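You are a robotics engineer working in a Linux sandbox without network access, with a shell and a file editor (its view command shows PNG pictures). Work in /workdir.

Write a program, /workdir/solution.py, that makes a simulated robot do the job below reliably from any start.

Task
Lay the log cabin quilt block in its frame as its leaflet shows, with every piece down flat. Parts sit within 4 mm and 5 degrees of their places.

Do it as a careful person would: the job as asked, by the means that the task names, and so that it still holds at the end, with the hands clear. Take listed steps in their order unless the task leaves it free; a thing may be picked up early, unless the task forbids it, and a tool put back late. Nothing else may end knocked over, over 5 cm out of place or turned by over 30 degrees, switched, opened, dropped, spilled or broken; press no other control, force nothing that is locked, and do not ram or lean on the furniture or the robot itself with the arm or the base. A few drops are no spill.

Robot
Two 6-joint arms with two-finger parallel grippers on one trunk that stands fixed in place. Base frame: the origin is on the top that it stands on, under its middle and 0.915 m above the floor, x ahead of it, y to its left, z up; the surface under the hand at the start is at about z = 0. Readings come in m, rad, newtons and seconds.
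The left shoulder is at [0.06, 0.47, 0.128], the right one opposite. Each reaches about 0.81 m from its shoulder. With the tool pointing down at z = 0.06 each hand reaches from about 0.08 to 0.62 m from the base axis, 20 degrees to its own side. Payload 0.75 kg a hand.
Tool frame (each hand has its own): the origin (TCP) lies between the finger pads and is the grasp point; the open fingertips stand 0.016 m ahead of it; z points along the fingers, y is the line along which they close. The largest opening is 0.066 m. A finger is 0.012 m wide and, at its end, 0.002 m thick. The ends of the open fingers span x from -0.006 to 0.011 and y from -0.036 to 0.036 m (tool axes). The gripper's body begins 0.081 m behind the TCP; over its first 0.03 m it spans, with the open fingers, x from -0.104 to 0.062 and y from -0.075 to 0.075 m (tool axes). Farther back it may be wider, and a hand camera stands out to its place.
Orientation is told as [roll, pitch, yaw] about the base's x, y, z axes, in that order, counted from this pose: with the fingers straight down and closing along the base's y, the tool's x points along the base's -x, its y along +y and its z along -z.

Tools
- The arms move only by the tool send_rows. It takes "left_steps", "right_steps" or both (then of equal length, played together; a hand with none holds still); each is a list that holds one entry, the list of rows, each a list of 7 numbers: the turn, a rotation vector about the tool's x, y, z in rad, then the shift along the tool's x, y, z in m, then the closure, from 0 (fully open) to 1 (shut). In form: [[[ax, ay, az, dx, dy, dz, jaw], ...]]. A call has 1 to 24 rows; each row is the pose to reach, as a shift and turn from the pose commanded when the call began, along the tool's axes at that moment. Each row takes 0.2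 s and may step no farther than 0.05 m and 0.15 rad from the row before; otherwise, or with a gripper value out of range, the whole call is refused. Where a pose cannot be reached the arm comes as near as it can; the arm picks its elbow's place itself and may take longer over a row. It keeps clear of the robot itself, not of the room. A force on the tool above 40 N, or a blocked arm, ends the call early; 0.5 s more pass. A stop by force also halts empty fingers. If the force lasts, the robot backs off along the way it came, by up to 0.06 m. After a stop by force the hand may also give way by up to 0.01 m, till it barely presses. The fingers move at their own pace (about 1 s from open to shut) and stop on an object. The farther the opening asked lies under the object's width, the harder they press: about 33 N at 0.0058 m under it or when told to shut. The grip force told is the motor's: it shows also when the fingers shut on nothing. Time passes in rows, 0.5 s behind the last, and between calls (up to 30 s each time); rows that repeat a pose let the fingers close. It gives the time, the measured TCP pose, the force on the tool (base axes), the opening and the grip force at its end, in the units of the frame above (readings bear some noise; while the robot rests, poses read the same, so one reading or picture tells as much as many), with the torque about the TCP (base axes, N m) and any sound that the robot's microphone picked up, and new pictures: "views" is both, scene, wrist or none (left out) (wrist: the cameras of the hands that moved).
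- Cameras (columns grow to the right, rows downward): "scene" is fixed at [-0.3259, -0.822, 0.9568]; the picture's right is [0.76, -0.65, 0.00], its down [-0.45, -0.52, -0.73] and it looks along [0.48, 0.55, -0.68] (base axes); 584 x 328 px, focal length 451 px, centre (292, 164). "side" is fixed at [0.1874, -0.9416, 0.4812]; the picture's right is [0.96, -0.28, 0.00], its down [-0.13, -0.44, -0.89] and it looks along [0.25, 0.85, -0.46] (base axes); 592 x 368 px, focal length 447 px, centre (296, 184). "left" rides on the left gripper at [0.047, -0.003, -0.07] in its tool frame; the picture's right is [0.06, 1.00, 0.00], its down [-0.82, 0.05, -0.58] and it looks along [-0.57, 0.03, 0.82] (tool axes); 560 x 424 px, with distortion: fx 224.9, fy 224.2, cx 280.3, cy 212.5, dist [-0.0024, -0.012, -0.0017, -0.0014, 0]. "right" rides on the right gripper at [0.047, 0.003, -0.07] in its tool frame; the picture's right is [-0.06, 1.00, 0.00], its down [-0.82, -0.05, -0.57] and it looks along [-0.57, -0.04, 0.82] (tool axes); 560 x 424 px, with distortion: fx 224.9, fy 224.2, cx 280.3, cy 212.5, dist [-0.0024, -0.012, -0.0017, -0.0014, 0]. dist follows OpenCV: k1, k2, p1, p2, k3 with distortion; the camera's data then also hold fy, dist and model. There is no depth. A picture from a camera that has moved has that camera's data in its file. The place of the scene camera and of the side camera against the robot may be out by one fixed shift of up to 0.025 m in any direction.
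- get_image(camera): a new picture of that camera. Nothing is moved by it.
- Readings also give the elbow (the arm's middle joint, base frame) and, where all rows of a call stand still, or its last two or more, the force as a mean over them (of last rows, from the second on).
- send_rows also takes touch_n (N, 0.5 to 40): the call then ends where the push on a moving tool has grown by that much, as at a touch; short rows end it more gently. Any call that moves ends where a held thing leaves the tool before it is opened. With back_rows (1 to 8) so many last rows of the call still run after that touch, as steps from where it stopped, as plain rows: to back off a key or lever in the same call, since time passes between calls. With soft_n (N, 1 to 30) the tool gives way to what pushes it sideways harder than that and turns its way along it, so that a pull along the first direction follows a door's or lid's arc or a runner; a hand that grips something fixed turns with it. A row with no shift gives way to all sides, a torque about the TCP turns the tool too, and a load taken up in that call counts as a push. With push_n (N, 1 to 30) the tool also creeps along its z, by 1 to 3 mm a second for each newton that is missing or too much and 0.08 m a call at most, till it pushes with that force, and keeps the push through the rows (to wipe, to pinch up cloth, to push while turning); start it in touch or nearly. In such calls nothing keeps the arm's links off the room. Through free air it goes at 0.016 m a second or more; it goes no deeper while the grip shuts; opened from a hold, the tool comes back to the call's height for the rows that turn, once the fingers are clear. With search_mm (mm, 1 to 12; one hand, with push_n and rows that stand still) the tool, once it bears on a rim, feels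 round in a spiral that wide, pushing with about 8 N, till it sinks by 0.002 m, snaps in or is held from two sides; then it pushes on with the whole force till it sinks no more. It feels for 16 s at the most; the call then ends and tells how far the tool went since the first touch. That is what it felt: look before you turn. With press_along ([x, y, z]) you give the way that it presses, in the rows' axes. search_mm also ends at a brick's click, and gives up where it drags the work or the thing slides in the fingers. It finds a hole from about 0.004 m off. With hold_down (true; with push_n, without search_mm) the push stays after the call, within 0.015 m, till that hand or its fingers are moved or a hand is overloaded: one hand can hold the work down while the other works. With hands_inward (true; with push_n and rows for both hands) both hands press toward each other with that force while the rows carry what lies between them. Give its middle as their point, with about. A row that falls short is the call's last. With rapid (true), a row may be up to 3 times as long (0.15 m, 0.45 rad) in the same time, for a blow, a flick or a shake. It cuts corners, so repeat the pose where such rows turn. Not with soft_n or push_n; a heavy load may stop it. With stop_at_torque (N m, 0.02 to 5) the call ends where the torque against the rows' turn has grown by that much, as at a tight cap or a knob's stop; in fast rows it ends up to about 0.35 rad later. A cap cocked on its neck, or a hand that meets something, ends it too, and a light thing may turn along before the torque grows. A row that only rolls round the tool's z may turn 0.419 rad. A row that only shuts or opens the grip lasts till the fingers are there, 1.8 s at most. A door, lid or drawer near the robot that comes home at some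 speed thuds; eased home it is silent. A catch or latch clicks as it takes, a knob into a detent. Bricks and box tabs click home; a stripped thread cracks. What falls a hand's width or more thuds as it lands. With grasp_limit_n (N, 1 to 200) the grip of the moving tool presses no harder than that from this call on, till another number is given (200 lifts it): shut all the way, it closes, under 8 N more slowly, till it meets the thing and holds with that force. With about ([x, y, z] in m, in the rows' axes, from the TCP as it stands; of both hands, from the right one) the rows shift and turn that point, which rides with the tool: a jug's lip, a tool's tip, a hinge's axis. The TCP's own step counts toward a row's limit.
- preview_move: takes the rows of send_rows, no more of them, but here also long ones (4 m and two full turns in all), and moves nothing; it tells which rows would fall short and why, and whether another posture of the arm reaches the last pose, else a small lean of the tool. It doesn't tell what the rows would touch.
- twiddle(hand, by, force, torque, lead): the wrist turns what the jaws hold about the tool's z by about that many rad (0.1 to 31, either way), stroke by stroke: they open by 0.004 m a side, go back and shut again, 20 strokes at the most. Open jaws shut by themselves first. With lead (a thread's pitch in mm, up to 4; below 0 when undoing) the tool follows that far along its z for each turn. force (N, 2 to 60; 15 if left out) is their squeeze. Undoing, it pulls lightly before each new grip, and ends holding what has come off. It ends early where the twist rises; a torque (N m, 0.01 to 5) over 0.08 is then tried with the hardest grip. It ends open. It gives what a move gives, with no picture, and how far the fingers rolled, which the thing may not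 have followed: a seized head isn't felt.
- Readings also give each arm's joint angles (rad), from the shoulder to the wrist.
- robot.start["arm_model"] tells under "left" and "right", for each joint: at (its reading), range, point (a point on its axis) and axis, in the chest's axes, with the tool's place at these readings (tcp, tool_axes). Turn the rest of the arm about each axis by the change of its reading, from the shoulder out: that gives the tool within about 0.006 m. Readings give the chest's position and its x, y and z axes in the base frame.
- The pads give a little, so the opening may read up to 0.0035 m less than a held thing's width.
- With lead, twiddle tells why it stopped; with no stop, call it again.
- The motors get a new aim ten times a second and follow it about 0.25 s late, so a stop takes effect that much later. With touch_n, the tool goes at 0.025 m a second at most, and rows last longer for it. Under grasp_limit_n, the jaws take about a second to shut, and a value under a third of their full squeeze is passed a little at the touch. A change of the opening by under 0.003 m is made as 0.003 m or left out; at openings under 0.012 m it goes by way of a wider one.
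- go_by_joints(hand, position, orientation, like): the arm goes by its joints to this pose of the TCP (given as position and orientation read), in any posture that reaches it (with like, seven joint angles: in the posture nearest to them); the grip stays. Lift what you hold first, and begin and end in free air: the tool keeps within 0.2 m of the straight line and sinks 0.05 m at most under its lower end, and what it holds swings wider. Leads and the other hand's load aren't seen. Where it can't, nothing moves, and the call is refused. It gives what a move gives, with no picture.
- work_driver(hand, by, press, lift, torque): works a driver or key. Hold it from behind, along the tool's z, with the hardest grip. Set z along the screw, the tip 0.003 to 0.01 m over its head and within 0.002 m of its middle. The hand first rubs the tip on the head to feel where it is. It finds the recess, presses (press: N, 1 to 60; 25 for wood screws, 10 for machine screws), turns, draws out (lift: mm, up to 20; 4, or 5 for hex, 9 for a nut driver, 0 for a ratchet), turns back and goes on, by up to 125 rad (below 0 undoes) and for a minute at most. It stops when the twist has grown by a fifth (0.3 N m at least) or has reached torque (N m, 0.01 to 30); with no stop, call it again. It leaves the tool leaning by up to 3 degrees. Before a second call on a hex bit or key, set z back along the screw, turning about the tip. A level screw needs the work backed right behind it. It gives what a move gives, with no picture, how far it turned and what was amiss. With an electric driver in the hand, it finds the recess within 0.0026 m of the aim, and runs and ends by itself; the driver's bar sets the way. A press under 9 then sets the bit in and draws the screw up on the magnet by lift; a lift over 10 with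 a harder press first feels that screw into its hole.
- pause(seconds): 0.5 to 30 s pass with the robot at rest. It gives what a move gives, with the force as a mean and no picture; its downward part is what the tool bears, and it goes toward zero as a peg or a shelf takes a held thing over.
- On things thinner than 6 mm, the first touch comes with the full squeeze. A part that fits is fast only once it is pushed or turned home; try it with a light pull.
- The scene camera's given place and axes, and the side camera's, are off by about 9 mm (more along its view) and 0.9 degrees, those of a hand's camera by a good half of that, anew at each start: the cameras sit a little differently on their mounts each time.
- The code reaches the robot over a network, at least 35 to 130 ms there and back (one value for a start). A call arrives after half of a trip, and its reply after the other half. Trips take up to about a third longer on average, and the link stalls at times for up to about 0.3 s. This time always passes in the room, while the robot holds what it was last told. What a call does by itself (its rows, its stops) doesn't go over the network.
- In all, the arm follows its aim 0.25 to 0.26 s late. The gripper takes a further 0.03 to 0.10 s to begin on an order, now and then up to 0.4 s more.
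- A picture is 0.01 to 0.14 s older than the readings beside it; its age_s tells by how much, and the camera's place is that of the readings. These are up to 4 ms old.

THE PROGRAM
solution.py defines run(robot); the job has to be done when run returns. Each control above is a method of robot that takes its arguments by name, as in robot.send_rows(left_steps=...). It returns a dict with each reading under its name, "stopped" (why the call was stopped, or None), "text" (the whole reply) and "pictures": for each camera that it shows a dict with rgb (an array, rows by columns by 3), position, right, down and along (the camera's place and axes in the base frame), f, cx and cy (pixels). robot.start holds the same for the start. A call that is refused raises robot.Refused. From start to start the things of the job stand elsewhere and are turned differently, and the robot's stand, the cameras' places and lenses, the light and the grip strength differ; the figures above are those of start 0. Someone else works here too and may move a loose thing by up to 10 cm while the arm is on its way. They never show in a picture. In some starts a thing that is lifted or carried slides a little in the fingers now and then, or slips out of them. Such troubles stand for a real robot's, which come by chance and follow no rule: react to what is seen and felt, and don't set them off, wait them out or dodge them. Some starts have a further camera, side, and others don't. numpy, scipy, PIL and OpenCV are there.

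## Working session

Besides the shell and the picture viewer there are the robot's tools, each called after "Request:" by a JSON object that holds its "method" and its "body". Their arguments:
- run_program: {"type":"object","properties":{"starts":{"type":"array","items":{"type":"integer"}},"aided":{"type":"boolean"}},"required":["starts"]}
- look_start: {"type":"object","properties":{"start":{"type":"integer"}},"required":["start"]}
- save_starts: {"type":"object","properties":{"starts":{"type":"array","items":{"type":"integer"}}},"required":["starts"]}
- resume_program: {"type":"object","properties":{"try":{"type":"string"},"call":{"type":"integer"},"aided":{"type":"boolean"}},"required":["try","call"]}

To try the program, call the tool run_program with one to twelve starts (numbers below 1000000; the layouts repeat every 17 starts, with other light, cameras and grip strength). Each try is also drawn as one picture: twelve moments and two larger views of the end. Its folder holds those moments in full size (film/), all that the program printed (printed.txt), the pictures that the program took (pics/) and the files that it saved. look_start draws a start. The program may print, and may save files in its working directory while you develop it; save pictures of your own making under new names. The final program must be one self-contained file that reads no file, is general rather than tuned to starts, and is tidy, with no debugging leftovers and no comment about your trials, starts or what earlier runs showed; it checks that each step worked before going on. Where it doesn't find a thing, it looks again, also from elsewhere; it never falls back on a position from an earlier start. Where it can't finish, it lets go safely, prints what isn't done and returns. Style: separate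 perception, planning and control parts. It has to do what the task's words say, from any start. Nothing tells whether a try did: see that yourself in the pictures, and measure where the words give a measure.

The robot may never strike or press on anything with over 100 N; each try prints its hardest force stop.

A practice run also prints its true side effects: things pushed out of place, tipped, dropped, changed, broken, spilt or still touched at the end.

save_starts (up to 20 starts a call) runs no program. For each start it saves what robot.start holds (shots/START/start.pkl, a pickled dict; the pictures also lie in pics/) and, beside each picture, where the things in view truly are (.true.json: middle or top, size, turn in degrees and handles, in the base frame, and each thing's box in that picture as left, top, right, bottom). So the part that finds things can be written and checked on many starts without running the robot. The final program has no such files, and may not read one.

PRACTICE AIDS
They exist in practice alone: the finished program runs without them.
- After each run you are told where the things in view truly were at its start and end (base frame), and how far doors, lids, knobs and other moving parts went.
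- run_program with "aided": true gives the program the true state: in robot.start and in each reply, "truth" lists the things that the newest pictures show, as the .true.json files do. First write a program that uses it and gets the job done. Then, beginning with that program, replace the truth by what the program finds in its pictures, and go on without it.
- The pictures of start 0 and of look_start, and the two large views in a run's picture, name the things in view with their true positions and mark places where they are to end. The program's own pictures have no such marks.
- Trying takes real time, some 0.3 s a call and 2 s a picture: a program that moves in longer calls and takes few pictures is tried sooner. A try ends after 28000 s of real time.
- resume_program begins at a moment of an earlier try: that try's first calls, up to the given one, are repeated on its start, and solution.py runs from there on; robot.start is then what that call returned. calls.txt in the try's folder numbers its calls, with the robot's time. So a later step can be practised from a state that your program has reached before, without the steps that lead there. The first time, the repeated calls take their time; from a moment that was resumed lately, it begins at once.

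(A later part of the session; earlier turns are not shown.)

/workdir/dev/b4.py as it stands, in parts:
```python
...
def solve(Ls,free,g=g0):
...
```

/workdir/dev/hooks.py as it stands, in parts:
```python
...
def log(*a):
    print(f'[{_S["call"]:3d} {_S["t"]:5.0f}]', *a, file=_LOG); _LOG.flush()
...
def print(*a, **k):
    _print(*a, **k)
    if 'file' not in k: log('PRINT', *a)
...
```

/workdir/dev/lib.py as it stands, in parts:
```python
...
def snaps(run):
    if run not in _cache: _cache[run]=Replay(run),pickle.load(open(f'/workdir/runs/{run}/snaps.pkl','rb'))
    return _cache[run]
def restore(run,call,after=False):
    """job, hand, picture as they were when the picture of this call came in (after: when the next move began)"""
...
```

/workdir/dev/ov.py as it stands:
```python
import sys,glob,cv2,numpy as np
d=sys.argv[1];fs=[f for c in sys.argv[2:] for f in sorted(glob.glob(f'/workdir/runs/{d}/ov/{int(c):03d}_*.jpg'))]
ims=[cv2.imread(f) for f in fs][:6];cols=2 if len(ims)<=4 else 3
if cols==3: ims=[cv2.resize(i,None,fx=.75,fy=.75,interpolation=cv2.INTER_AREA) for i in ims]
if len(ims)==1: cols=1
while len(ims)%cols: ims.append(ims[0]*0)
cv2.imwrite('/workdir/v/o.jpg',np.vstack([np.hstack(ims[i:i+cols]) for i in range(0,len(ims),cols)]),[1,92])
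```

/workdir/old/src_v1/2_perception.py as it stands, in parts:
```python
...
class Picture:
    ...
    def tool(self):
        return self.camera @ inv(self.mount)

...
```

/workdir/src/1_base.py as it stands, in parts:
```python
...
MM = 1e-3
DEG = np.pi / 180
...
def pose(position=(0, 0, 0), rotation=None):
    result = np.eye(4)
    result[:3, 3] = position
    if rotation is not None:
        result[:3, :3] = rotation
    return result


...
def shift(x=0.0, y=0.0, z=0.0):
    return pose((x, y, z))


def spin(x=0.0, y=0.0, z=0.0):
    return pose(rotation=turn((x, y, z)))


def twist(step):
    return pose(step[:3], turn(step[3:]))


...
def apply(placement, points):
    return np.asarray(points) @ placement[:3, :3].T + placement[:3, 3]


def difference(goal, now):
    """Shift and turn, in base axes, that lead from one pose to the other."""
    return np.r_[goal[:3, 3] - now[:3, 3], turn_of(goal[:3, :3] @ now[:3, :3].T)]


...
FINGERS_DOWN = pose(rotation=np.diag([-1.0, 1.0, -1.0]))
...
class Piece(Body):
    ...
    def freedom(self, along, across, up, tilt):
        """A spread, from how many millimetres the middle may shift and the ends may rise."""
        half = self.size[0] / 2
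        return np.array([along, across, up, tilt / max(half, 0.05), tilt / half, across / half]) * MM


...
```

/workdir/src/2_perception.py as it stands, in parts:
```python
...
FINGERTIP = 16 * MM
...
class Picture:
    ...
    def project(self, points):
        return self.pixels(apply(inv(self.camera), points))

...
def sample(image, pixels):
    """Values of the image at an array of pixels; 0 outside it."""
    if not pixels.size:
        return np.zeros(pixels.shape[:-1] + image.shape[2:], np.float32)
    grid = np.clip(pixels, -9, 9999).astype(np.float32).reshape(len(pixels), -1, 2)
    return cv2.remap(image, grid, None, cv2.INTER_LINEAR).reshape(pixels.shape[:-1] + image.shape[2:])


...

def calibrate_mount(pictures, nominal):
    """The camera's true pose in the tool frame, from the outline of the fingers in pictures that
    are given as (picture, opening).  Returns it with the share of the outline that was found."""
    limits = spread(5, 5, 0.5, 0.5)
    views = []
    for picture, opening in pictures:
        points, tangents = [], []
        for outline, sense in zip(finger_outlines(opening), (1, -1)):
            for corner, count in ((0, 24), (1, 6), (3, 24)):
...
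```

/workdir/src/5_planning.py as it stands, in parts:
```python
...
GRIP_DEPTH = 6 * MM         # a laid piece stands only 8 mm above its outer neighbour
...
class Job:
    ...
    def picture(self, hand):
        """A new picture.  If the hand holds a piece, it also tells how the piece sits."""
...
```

```bash
cd /workdir && python3 - <<'EOF'
s=open('src/2_perception.py').read()
new='''class Print:
    """The dots on a piece's top, as one picture shows them.  In later pictures they tell how the
    piece lies, also where its ends merge with what is behind them."""

    STEP = 0.6 * MM
    MARGIN = 1.5 * MM
    FARTHEST_SLIDE = 40     # steps
    GOOD_MATCH = 0.65

    def __init__(self, picture, piece):
        self.piece = piece
        self.points, self.strip = self._grid(0), self._grid(self.FARTHEST_SLIDE)
        colours = sample(picture.rgb, picture.project(apply(piece.pose, self.points)))
        self.channel = np.median(colours, axis=(0, 1)).argmin()
        self.shade, self.known = self._flattened(picture, piece.pose, self.points)

    def _grid(self, beyond):
        rows, columns = (self.piece.size[:2] / 2 - self.MARGIN) // self.STEP + (beyond, 0)
        x, y = np.mgrid[-rows:rows + 1, -columns:columns + 1] * self.STEP
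        return np.dstack([x, y, np.full(x.shape, self.piece.size[2] / 2)])

    def _flattened(self, picture, placement, points):
        pixels = picture.project(apply(placement, points))
        shade = np.log(np.maximum(sample(picture.rgb, pixels)[..., self.channel], 0) + 20)
        return shade, np.float32(sample(picture.clear, pixels) > 0.99)

    @staticmethod
    def _dots(shade, known, blur):
        """The shade without its grain and without the slow changes of the light."""
        fine, coarse = (cv2.GaussianBlur(shade * known, (0, 0), width)
                        / (cv2.GaussianBlur(known, (0, 0), width) + 1e-6) for width in (blur, 2.5 + blur))
        return (fine - coarse) * known

    def _slide(self, picture, placement):
        """The best match of the print, and its pose, among poses that differ by a slide lengthwise."""
        shade, clear = self._flattened(picture, placement, self.strip)
        seen, dots = self._dots(shade, clear, 1.5), self._dots(self.shade, self.known, 1.5)
        seen, dots = (np.tanh(image / (2 * dots.std() + 1e-6)) for image in (seen, dots))
        product, energy = (cv2.matchTemplate(*pair, cv2.TM_CCORR)[:, 0]
                           for pair in ((seen, dots), (seen ** 2, self.known)))
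        matches = product / np.sqrt(np.maximum(energy, 0) * (dots ** 2).sum() + 1e-6)
        return matches.max(), placement @ shift((matches.argmax() - self.FARTHEST_SLIDE) * self.STEP)

    def _settle(self, picture, guess):
        """The match and the pose after least squares on the shades."""
        own, moved = self.piece.freedom(4, 2, 3, 6), np.zeros(6)
        own[3] = 1 * DEG
        for blur in (3, 3, 2, 2, 1.2, 1.2, 1.2):
            placement = guess @ twist(moved * own)
            shade, clear = self._flattened(picture, placement, self.points)
            both = clear * self.known
            inner = cv2.erode(both, np.ones((3, 3))) > 0
            if inner.sum() < 0.4 * self.known.sum() + 1:
                return 0, guess
            seen, dots = (self._dots(image, both, blur) for image in (shade, self.shade))
            slope, points = np.dstack(np.gradient(seen, self.STEP))[inner], self.points[inner]
            seen, dots, rays = seen[inner], dots[inner], points - apply(inv(placement), picture.camera[:3, 3])
            push = np.c_[slope, -(slope * rays[:, :2]).sum(1) / rays[:, 2]]
            jacobian = np.c_[push, np.cross(points, push)] * own
            misses = dots * seen.std() / (dots.std() + 1e-9) - seen
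            weights = 1 / (8 * np.pi * blur ** 2 * (misses.var() + 0.25 * misses ** 2) + 1e-12)
            moved += np.linalg.solve(jacobian.T @ (jacobian * weights[:, None]) + np.eye(6),
                                     jacobian.T @ (weights * misses) - moved)
        return seen @ dots / (norm(seen) * norm(dots) + 1e-9), guess @ twist(moved * own)

    def locate(self, picture, guess):
        """The pose, at the guess or slid and tipped from it, at which the print shows; else None."""
        match, placement = self._settle(picture, guess)
        if match < self.GOOD_MATCH:
            tries = [self._slide(picture, guess @ shift(z=up * MM) @ spin(y=pitch * DEG))
                     for up in (-6, -3, 0, 3) for pitch in range(-24, 25, 3)]
            match, placement = self._settle(picture, max(tries, key=lambda found: found[0])[1])
        return placement if match >= self.GOOD_MATCH else None


def calibrate_mount('''
s=s.replace('def calibrate_mount(',new,1)
open('src/2_perception.py','w').write(s)
EOF
cat > dev/d1.py <<'EOF'
exec(open('/workdir/dev/lib.py').read())
import re
run=sys.argv[1]
rb,ss=snaps(run); calls=sorted(c for c,a in ss if not a); pr=None
for c,nxt in zip(calls,calls[1:]+[None]):
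    s=ss[c,False]
    if s['held'] is None and nxt and ss[nxt,False]['held'] is not None and (c,True) in ss:
        job,hand,pic=restore(run,c,True); piece=job.scene.pieces[ss[nxt,False]['held']]; pr=Print(pic,piece); grip=None; print(c,'print',piece.name,pr.known.mean().round(2),pr.channel)
    elif s['held'] is not None and pr:
        job,hand,pic=restore(run,c); grip=job.grip if grip is None else grip
        nominal=inv(shift(z=piece.size[2]/2+FINGERTIP-GRIP_DEPTH)@FINGERS_DOWN)
        t=time.time(); m,p=pr._settle(pic,pic.tool@grip); t1=time.time(); q=pr.locate(pic,pic.tool@grip@shift(.015,0,.002)@spin(y=.15))
        print('  ',c,round(float(m),2),'was',(difference(inv(nominal)@grip,pose())/U).round(1),'now',(difference(inv(nominal)@inv(pic.tool)@p,pose())/U).round(1),'far',q is not None and (difference(q,p)/U).round(1),round(t1-t,2),round(time.time()-t1,2))
        r=pr.locate(pic,pic.tool@grip)
        if r is not None: grip=inv(pic.tool)@r
EOF
export OMP_NUM_THREADS=1; for s in 0 3 10; do python3 dev/d1.py 013_start$s; done
```

```text
23 print long blue log 0.79 0
   28 0.99 was [-0.4  0.  -0.4  0.2  0.1 -0.1] now [-0.2  0.1 -3.2 -0.  -0.  -0.1] far [ 0. -0. -0. -0. -0.  0.] 0.03 0.52
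   30 0.99 was [-0.2  0.1 -3.2 -0.  -0.  -0.1] now [-0.2  0.1 -3.2  0.  -0.  -0.1] far [ 0.  0. -0. -0. -0. -0.] 0.02 0.39
   32 0.99 was [-0.2  0.1 -3.2  0.  -0.  -0.1] now [-0.2  0.1 -3.2  0.1  0.9 -0.1] far [-0. -0. -0. -0. -0. -0.] 0.03 0.47
39 print short blue log 0.83 0
   45 0.98 was [ 0.2  0.   0.1  0.1 -0.   0. ] now [ 0.2  0.1  0.3  0.2 -0.2 -0. ] far [ 0. -0. -0. -0. -0. -0.] 0.03 0.42
   47 0.99 was [ 0.2  0.1  0.3  0.2 -0.2 -0. ] now [ 0.2  0.1  0.3  0.2 -0.2 -0. ] far [ 0.  0. -0. -0. -0. -0.] 0.02 0.31
54 print short blue log 0.87 0
   60 0.99 was [ 0.1  0.   0.4 -0.1  0.1  0.1] now [ 0.  -0.   0.3 -0.   0.2 -0. ] far [ 0.  0. -0.  0. -0.  0.] 0.02 0.3
   62 0.99 was [ 0.  -0.   0.3 -0.   0.2 -0. ] now [ 0.  -0.   0.3 -0.1  0.2 -0. ] far [ 0.  0. -0.  0. -0.  0.] 0.02 0.31
   64 0.67 was [ 0.  -0.   0.3 -0.1  0.2 -0. ] now [ 0.6 -0.2  0.5  0.1  1.1 -0. ] far [-0.1 -0.8 -0.1 -3.9 -0.4 -0.1] 0.02 0.3
   66 0.74 was [ 0.6 -0.2  0.5  0.1  1.1 -0. ] now [0.4 0.  0.5 0.6 2.1 0.1] far [ 0.  -0.6 -0.1 -2.9 -0.9 -0.2] 0.02 0.31
   68 0.81 was [0.4 0.  0.5 0.6 2.1 0.1] now [ 0.1  0.1  0.2  1.2  3.5 -0.1] far [ 0.1 -0.3  0.2 -1.4 -1.6 -0.1] 0.02 0.3
   70 0.99 was [ 0.1  0.1  0.2  1.2  3.5 -0.1] now [-0.2 -0.   0.5 -0.3  4.9 -0.1] far [ 0.  0. -0.  0. -0. -0.] 0.02 0.31
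   72 0.99 was [-0.2 -0.   0.5 -0.3  4.9 -0.1] now [-0.2 -0.   0.4 -0.3  4.9 -0.1] far [ 0.  0. -0.  0. -0.  0.] 0.03 0.32
   74 0.99 was [-0.2 -0.   0.4 -0.3  4.9 -0.1] now [-0.2 -0.   0.4 -0.4  4.9 -0.1] far [ 0.  0. -0.  0. -0.  0.] 0.02 0.31
   76 0.99 was [-0.2 -0.   0.4 -0.4  4.9 -0.1] now [-0.2 -0.   0.5 -0.3  4.8 -0.1] far [ 0.  0. -0.  0. -0.  0.] 0.02 0.31
83 print short blue log 0.87 0
   88 0.99 was [-0.8  0.  -0.9 -0.   0.1 -0.1] now [-0.9 -0.2 -0.5 -0.4 -0.2 -0.1] far [ 0.  0. -0.  0. -0.  0.] 0.02 0.31
   90 0.99 was [-0.9 -0.2 -0.5 -0.4 -0.2 -0.1] now [-0.9 -0.2 -0.5 -0.4 -0.2 -0.1] far [ 0.  0. -0.  0.  0.  0.] 0.02 0.34
   92 0.66 was [-0.9 -0.2 -0.5 -0.4 -0.2 -0.1] now [-0.3 -0.5 -0.1 -0.1  0.6  0. ] far [-0.5 -1.   0.  -4.8  1.7 -0.1] 0.02 0.33
23 print long blue log 0.84 0
   29 0.99 was [ 0.1  0.  -0.6 -0.   0.1  0.1] now [-0.2  0.1 -0.2  0.   0.1  0.1] far [ 0.  0. -0.  0. -0. -0.] 0.02 0.37
   32 0.99 was [-0.2  0.1 -0.2  0.   0.1  0.1] now [-0.2  0.1 -0.2 -0.   0.1  0.1] far [ 0.  0. -0.  0. -0. -0.] 0.02 0.37
   34 0.99 was [-0.2  0.1 -0.2 -0.   0.1  0.1] now [-0.1  0.1 -0.2 -0.   0.1  0.1] far [ 0.  0. -0.  0. -0.  0.] 0.02 0.38
59 print short blue log 0.89 0
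   64 0.99 was [ 0.   0.  -0.1  0.  -0.   0.1] now [-0.3  0.1  0.  -0.1  0.   0.2] far [ 0.  0. -0.  0. -0. -0.] 0.02 0.35
   67 0.99 was [-0.3  0.1  0.  -0.1  0.   0.2] now [-0.2  0.1 -0.   0.   0.   0.2] far [ 0. -0. -0. -0. -0.  0.] 0.02 0.34
74 print short blue log 0.83 0
   79 0.98 was [-0.8  0.  -0.1  0.   0.2 -0.1] now [-0.7 -0.1 -0.3  0.3  0.1 -0.2] far [ 0.  0. -0.  0. -0.  0.] 0.02 0.33
   83 0.98 was [-0.7 -0.1 -0.3  0.3  0.1 -0.2] now [-0.8 -0.1 -1.7  0.1  0.1 -0.2] far [ 0.  0. -0.  0. -0. -0.] 0.02 0.33
   85 0.98 was [-0.8 -0.1 -1.7  0.1  0.1 -0.2] now [-0.7 -0.1 -1.7  0.   0.1 -0.2] far [ 0.  0. -0.  0. -0.  0.] 0.02 0.35
   87 0.98 was [-0.7 -0.1 -1.7  0.   0.1 -0.2] now [-0.7 -0.1 -1.6 -0.1 -2.2 -0.1] far [ 0.  0. -0.  0. -0.  0.] 0.02 0.35
   90 0.98 was [-0.7 -0.1 -1.6 -0.1 -2.2 -0.1] now [-1.  -0.1 -1.6 -0.4 -0.5 -0.8] far [-0.  0.  0. -0.  0.  0.] 0.02 0.35
   92 0.98 was [-1.  -0.1 -1.6 -0.4 -0.5 -0.8] now [-1.  -0.1 -1.5 -0.4 -0.5 -0.8] far [ 0.  0. -0.  0. -0.  0.] 0.02 0.37
   94 0.99 was [-1.  -0.1 -1.5 -0.4 -0.5 -0.8] now [-1.  -0.1 -1.6 -0.4 -0.5 -0.7] far [ 0.  0. -0.  0. -0.  0.] 0.02 0.31
   98 0.99 was [-1.  -0.1 -1.6 -0.4 -0.5 -0.7] now [-1.  -0.1 -1.6 -0.4 -0.5 -0.7] far [ 0.  0. -0.  0. -0.  0.] 0.03 0.34
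   100 0.99 was [-1.  -0.1 -1.6 -0.4 -0.5 -0.7] now [-1.  -0.1 -1.5 -0.2 -2.4 -0.5] far [ 0.  0. -0.  0. -0.  0.] 0.02 0.34
   102 0.99 was [-1.  -0.1 -1.5 -0.2 -2.4 -0.5] now [-0.9 -0.1 -1.5 -0.2 -2.3  0.1] far [ 0.  0. -0.  0.  0.  0.] 0.02 0.36
23 print long blue log 0.77 0
   28 0.98 was [ 0.   0.  -0.  -0.1 -0.2 -0.1] now [ 0.1 -0.   0.1 -0.  -0.1  0. ] far [ 0.  0. -0.  0. -0. -0.] 0.03 0.49
   30 0.99 was [ 0.1 -0.   0.1 -0.  -0.1  0. ] now [ 0.1 -0.   0.1  0.  -0.1  0. ] far [ 0. -0. -0. -0. -0.  0.] 0.03 0.51
   32 0.99 was [ 0.1 -0.   0.1  0.  -0.1  0. ] now [ 0.1 -0.   0.1  0.1 -0.1 -0. ] far [ 0.  0. -0. -0. -0. -0.] 0.03 0.5
39 print short blue log 0.81 0
   44 0.99 was [ 0.2  0.  -0.7  0.1 -0.1  0.1] now [ 0.4  0.1 -0.5 -0.2 -0.1  0. ] far [-0. -0. -0. -0.  0.  0.] 0.03 0.46
   46 0.99 was [ 0.4  0.1 -0.5 -0.2 -0.1  0. ] now [ 0.4  0.1 -0.4 -0.3 -0.1  0. ] far [ 0. -0. -0. -0. -0.  0.] 0.03 0.47
   48 0.99 was [ 0.4  0.1 -0.4 -0.3 -0.1  0. ] now [ 0.5  0.1 -0.2 -0.   1.6 -0.1] far [-0.  0.  0.  0. -0. -0.] 0.03 0.46
```

```bash
cd /workdir && sed -n '/ 46 /,/ 56 /p' runs/013_start10/log.txt | cut -c1-200 | head -30; python3 dev/ov.py 013_start10 48 51; grep -n -i "left the tool" -B6 -A6 runs/013_start3/log.txt | cut -c1-250; cat runs/013_start3/printed.txt | head -20
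```

```text
[ 46    86]   held L456 e0.94 c0.98 ends[1.0] [ 0.7  0.1 -1.   0.  -0.3  0. ]
[ 46    86]   follow frame True L198 e0.91 c1.00 ends[0.95] rel [ 0.5 -0.2  0.2  0.   0.   0. ] chi 0.8 at [216.9 -63.2   0. ] 0.2
[ 47    91]   move l [127.1 -75.1  43. ] -90 miss [ 1.5  0.5  0.3  0.1 -0.   0.1] calls 1 op 23.5
[ 48    91]   held L452 e0.92 c0.98 ends[1.0] [ 0.2  0.1 -1.  -0.1  0.9 -0. ]
[ 48    91]   follow frame True L216 e0.93 c0.99 ends[0.95] rel [ 0.1 -0.4  0.   0.   0.   0.1] chi 0.2 at [216.9 -62.9   0. ] 0.1
[ 48    91]   MISFIT along 0.7 outward [ 0.1 -0.2] up [ 3.1 -0.6]
[ 48    91] LET_GO
[ 49    92] CHECK left short blue log
[ 50    95]   move l [128.5 -12.5  97. ] -90 miss [ 0.1  0.2 -0.8 -0.1 -0.2  0.2] calls 1 op 36.3
[ 51    95]   follow frame True L1263 e0.87 c0.97 ends[1.0, 0.98, 1.0] rel [-0.2 -0.3 -0.1 -0.   0.1  0.1] chi 0.7 at [216.8 -62.8   0. ] 0.0
[ 51    95]   follow short blue log False L464 e1.00 c0.99 ends[1.0, 0.34] rel [-0.1 -0.3  1.5  0.1  0.2  0.3] chi 0.7 at [128.8 -74.8  22.3] -90.1
[ 51    95]   find_piece short blue log True (array([128.7, -74.9,  22.6]), np.float64(-90.1), np.float64(0.0), np.True_)
[ 51    95] PRINT Trying again: the short blue log is not where it was.
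[ 51    95] RECOVER
[ 51    95] PICK right short blue log
[ 52   102]   move l [200. 220. 300.] 0 miss [-0.2  0.8  0.6 -0.2 -0.2  0.1] calls 1 op 36.3
[ 53   107]   move r [ 128.6 -137.1   96.1] 90 miss [-0.6 -0.6 -0.   0.1 -0.1 -0. ] calls 1 op 40.9
[ 54   107]   follow frame True L1183 e0.98 c0.92 ends[0.8, 0.96, 0.85, 1.0, 1.0] rel [-7.6 -1.4  0.1  0.4  0.5 -0.9] chi 2.4 at [218.3 -62.4   0. ] 0.3
[ 54   107]   follow short blue log False L467 e0.96 c0.98 ends[0.0, 0.72] rel [ 0.   2.1  0.8 -0.  -0.  -0.4] chi 0.4 at [130.3 -74.9  21.7] 90.2
[ 54   107]   find_piece short blue log False False
[ 54   107] PRINT Trying again: the short blue log is not where it was.
[ 54   107] RECOVER
[ 54   107] SEARCH short blue log
[ 55   115]   move r [ 160. -220.  220.] 0 miss [ 0.3 -0.4 -0.6 -0.1  0.   0. ] calls 1 op 66.0
[ 56   115]   find_piece short blue log False False
61-[ 43    82] PICK left short blue log
62-[ 44    87]   move l [175.5 130.5  87. ] 10 miss [-0.6 -0.2 -0.1 -0.   0.  -0.2] calls 1 op 41.0
63-[ 45    87]   follow short blue log True L451 e0.98 c0.99 ends[0.62, 1.0] rel [ 1.  -0.8 -2.2 -0.  -0.   0. ] chi 0.6 at [235.7 142.   11.6] 10.0
64-[ 46    89]   move l [235.7 142.   45.1] 10 miss [-0.3 -0.5 -0.4  0.2 -0.2 -0. ] calls 1 op 41.0
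65-[ 47    89]   follow short blue log True L558 e0.98 c0.99 ends[1.0] rel [-0.2  0.2 -0.1  0.   0.  -0.1] chi 0.4 at [235.8 141.9  11.6] 10.0
66-[ 49    93]   move l [235.8 141.9  29.1] 10 miss [ 0.4 -0.1 -0.1  0.1  0.   0. ] calls 2 op 41.0
67:[ 51    97] REPLY stopped in row 9 (left hand): the held thing left the tool; the commanded pose is now the measured one ['t: 97.2', "left joints allow a turn about the tool's z of: [4.363, -1.745]", 'stopped in row 9 (left hand): the held thing l
68:[ 51    97] PRINT Trying again: the left arm stopped: stopped in row 9 (left hand): the held thing left the tool; the commanded pose is now the measured one.
69-[ 51    97] RECOVER
70-[ 54   102]   move l [185.5 141.4 180. ] 0 miss [-0.   0.2 -0.5  0.1 -0.1 -0. ] calls 1 op 65.9
71-[ 55   102]   find_piece short blue log True (array([237.7, 127.9,  12.3]), np.float64(1.8), np.float64(0.0), np.False_)
72-[ 55   102] PICK left short blue log
73-[ 56   106]   move l [175.4 126.   87. ] 2 miss [-0.9  0.3  0.1  0.1  0.1 -0.1] calls 1 op 41.0
74-[ 57   106]   follow short blue log True L446 e0.98 c1.00 ends[0.62, 1.0] rel [-0.5  0.   1.1  0.  -0.   0.2] chi 0.3 at [238.2 127.7  11.3] 1.6
Trying again: the short blue log is not where it was.
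Trying again: the left arm stopped: stopped in row 9 (left hand): the held thing left the tool; the commanded pose is now the measured one.
Trying again: the frame is not where it was.
Trying again: the short blue log is not seen in the fingers.
Not done, as the short blue log is not seen in the fingers.  Not laid: short blue log, long pink log, short pink log, long purple log, short purple log, long yellow log, short yellow log, long green log, short green log, long cream log, short cream log, red hearth square.
```

View /workdir/v/o.jpg

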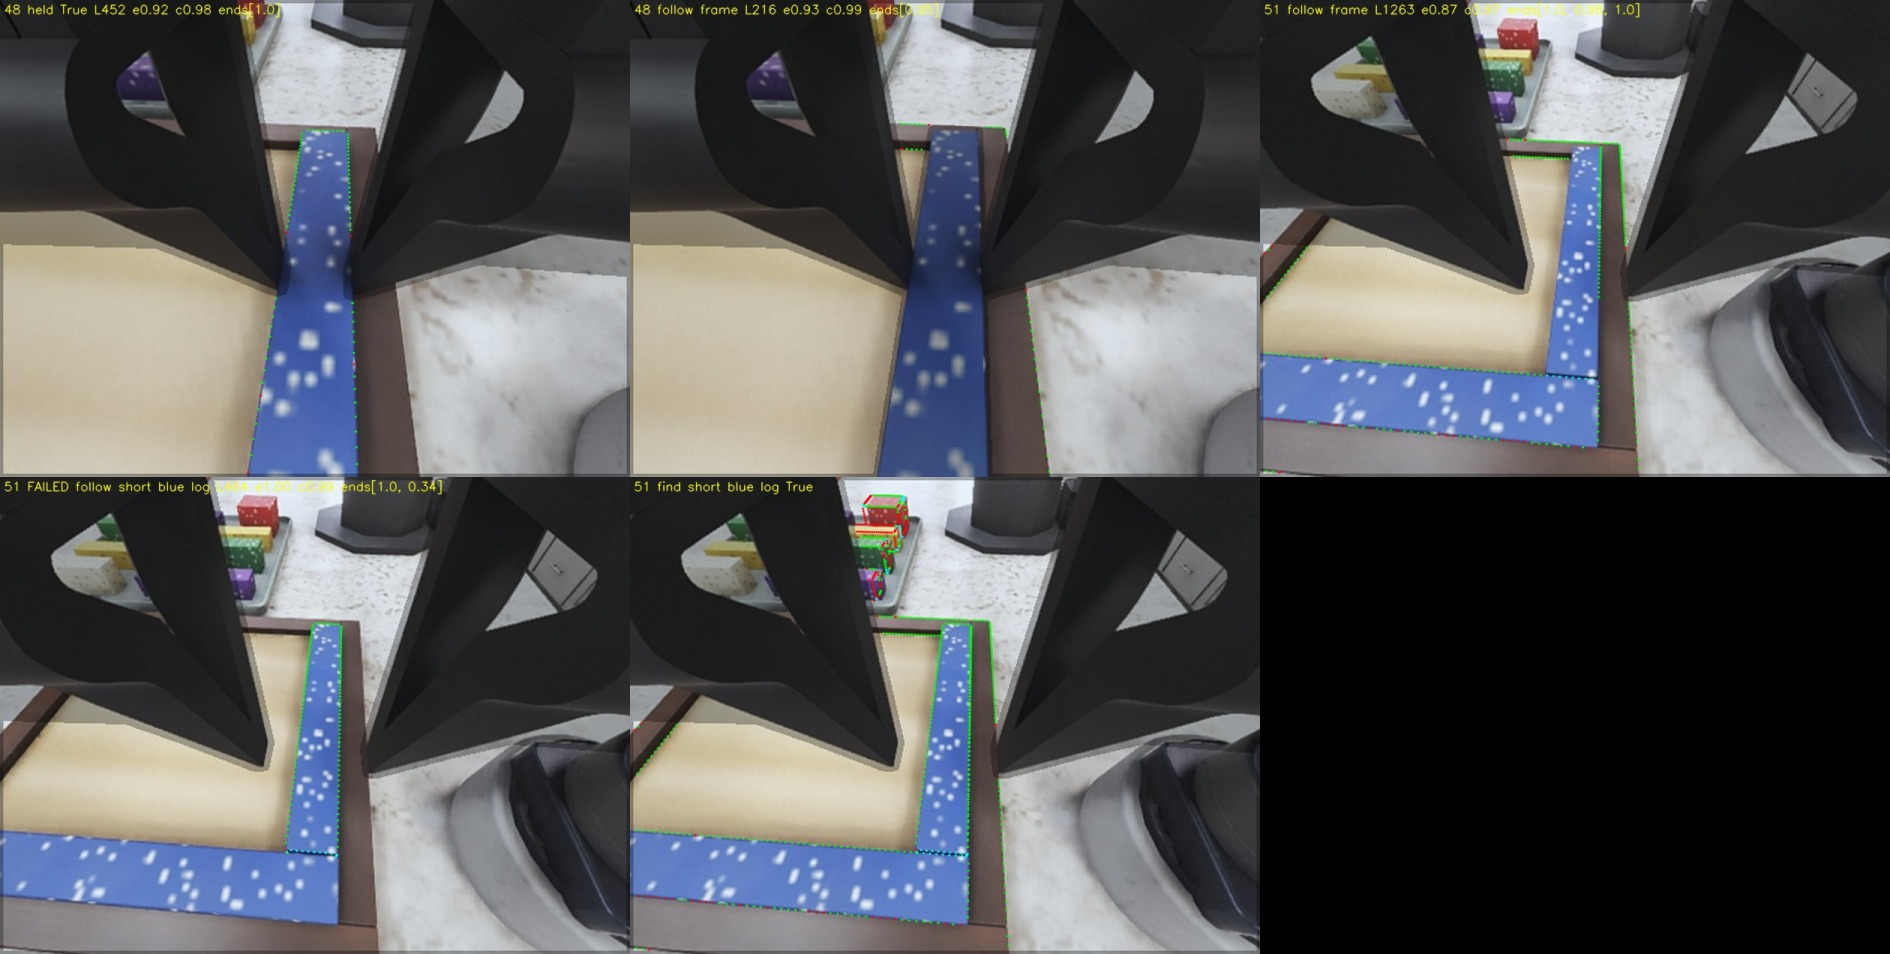

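```bash
cd /workdir && ls shots shots/0 shots/0/pics && python3 -c "
import json,glob
d=json.load(open(glob.glob('shots/0/pics/*scene*.true.json')[0]))
print(type(d))
for t in (d if isinstance(d,list) else d.get('things',d)): print(str(t)[:330])
"
```

```text
shots:
0
1
10
11
12
13
14
15
16
2
3
4
5
6
7
8
9

shots/0:
pics
start.pkl

shots/0/pics:
000_left.json
000_left.png
000_left.true.json
000_right.json
000_right.png
000_right.true.json
000_scene.json
000_scene.png
000_scene.true.json
000_side.json
000_side.png
000_side.true.json
<class 'dict'>
{'name': 'quilt block frame', 'centre': [0.255, -0.1, 0.012], 'size': [0.236, 0.236, 0.023], 'yaw': -1.0, 'tilt': 0, 'foot_top_z': [0.0, 0.023], 'box': [225, 139, 313, 224]}
{'name': 'long blue log', 'centre': [0.259, 0.295, 0.013], 'size': [0.2, 0.024, 0.015], 'yaw': 1.0, 'tilt': 0, 'foot_top_z': [0.005, 0.02], 'box': [182, 102, 234, 133]}
{'name': 'short blue log', 'centre': [0.251, 0.114, 0.013], 'size': [0.174, 0.024, 0.015], 'yaw': 1.0, 'tilt': 0, 'foot_top_z': [0.005, 0.02], 'box': [213, 128, 261, 159]}
{'name': 'long pink log', 'centre': [0.272, 0.175, 0.013], 'size': [0.174, 0.024, 0.015], 'yaw': 1.0, 'tilt': 0, 'foot_top_z': [0.005, 0.02], 'box': [208, 118, 255, 147]}
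{'name': 'short pink log', 'centre': [0.3, 0.235, 0.013], 'size': [0.15, 0.024, 0.015], 'yaw': 1.0, 'tilt': 0, 'foot_top_z': [0.005, 0.02], 'box': [208, 108, 248, 132]}
{'name': 'long purple log', 'centre': [0.372, -0.479, 0.017], 'size': [0.15, 0.024, 0.023], 'yaw': 7.0, 'tilt': 0, 'foot_top_z': [0.005, 0.028], 'box': [388, 211, 427, 255]}
{'name': 'short purple log', 'centre': [0.255, -0.312, 0.017], 'size': [0.124, 0.024, 0.023], 'yaw': 7.0, 'tilt': 0, 'foot_top_z': [0.005, 0.028], 'box': [335, 201, 349, 222]}
{'name': 'long yellow log', 'centre': [0.367, -0.359, 0.017], 'size': [0.124, 0.024, 0.023], 'yaw': 7.0, 'tilt': 0, 'foot_top_z': [0.005, 0.028], 'box': [355, 190, 389, 225]}
{'name': 'short yellow log', 'centre': [0.256, -0.433, 0.017], 'size': [0.1, 0.024, 0.023], 'yaw': 7.0, 'tilt': 0, 'foot_top_z': [0.005, 0.028], 'box': [349, 229, 380, 263]}
{'name': 'long green log', 'centre': [0.387, -0.417, 0.021], 'size': [0.1, 0.024, 0.031], 'yaw': 7.0, 'tilt': 0, 'foot_top_z': [0.005, 0.036], 'box': [379, 199, 408, 231]}
{'name': 'short green log', 'centre': [0.237, -0.375, 0.021], 'size': [0.074, 0.024, 0.031], 'yaw': 7.0, 'tilt': 0, 'foot_top_z': [0.005, 0.036], 'box': [333, 221, 356, 249]}
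{'name': 'long cream log', 'centre': [0.385, -0.297, 0.021], 'size': [0.074, 0.024, 0.031], 'yaw': 7.0, 'tilt': 0, 'foot_top_z': [0.005, 0.036], 'box': [349, 178, 372, 204]}
{'name': 'short cream log', 'centre': [0.168, 0.233, 0.021], 'size': [0.05, 0.024, 0.031], 'yaw': 1.0, 'tilt': 0, 'foot_top_z': [0.005, 0.036], 'box': [186, 127, 204, 143]}
{'name': 'red hearth square', 'centre': [0.24, -0.495, 0.025], 'size': [0.05, 0.05, 0.039], 'yaw': 7.0, 'tilt': 0, 'foot_top_z': [0.005, 0.044], 'box': [365, 247, 395, 279]}
{'name': 'long log tray', 'centre': [0.261, 0.202, 0.007], 'size': [0.26, 0.27, 0.014], 'yaw': -89.0, 'tilt': 0, 'foot_top_z': [0.0, 0.014], 'box': [170, 98, 279, 169]}
{'name': 'cocoa packet', 'centre': [0.511, -0.034, 0.01], 'size': [0.062, 0.045, 0.009], 'yaw': -98.0, 'tilt': 0, 'foot_top_z': [0.005, 0.014]}
```

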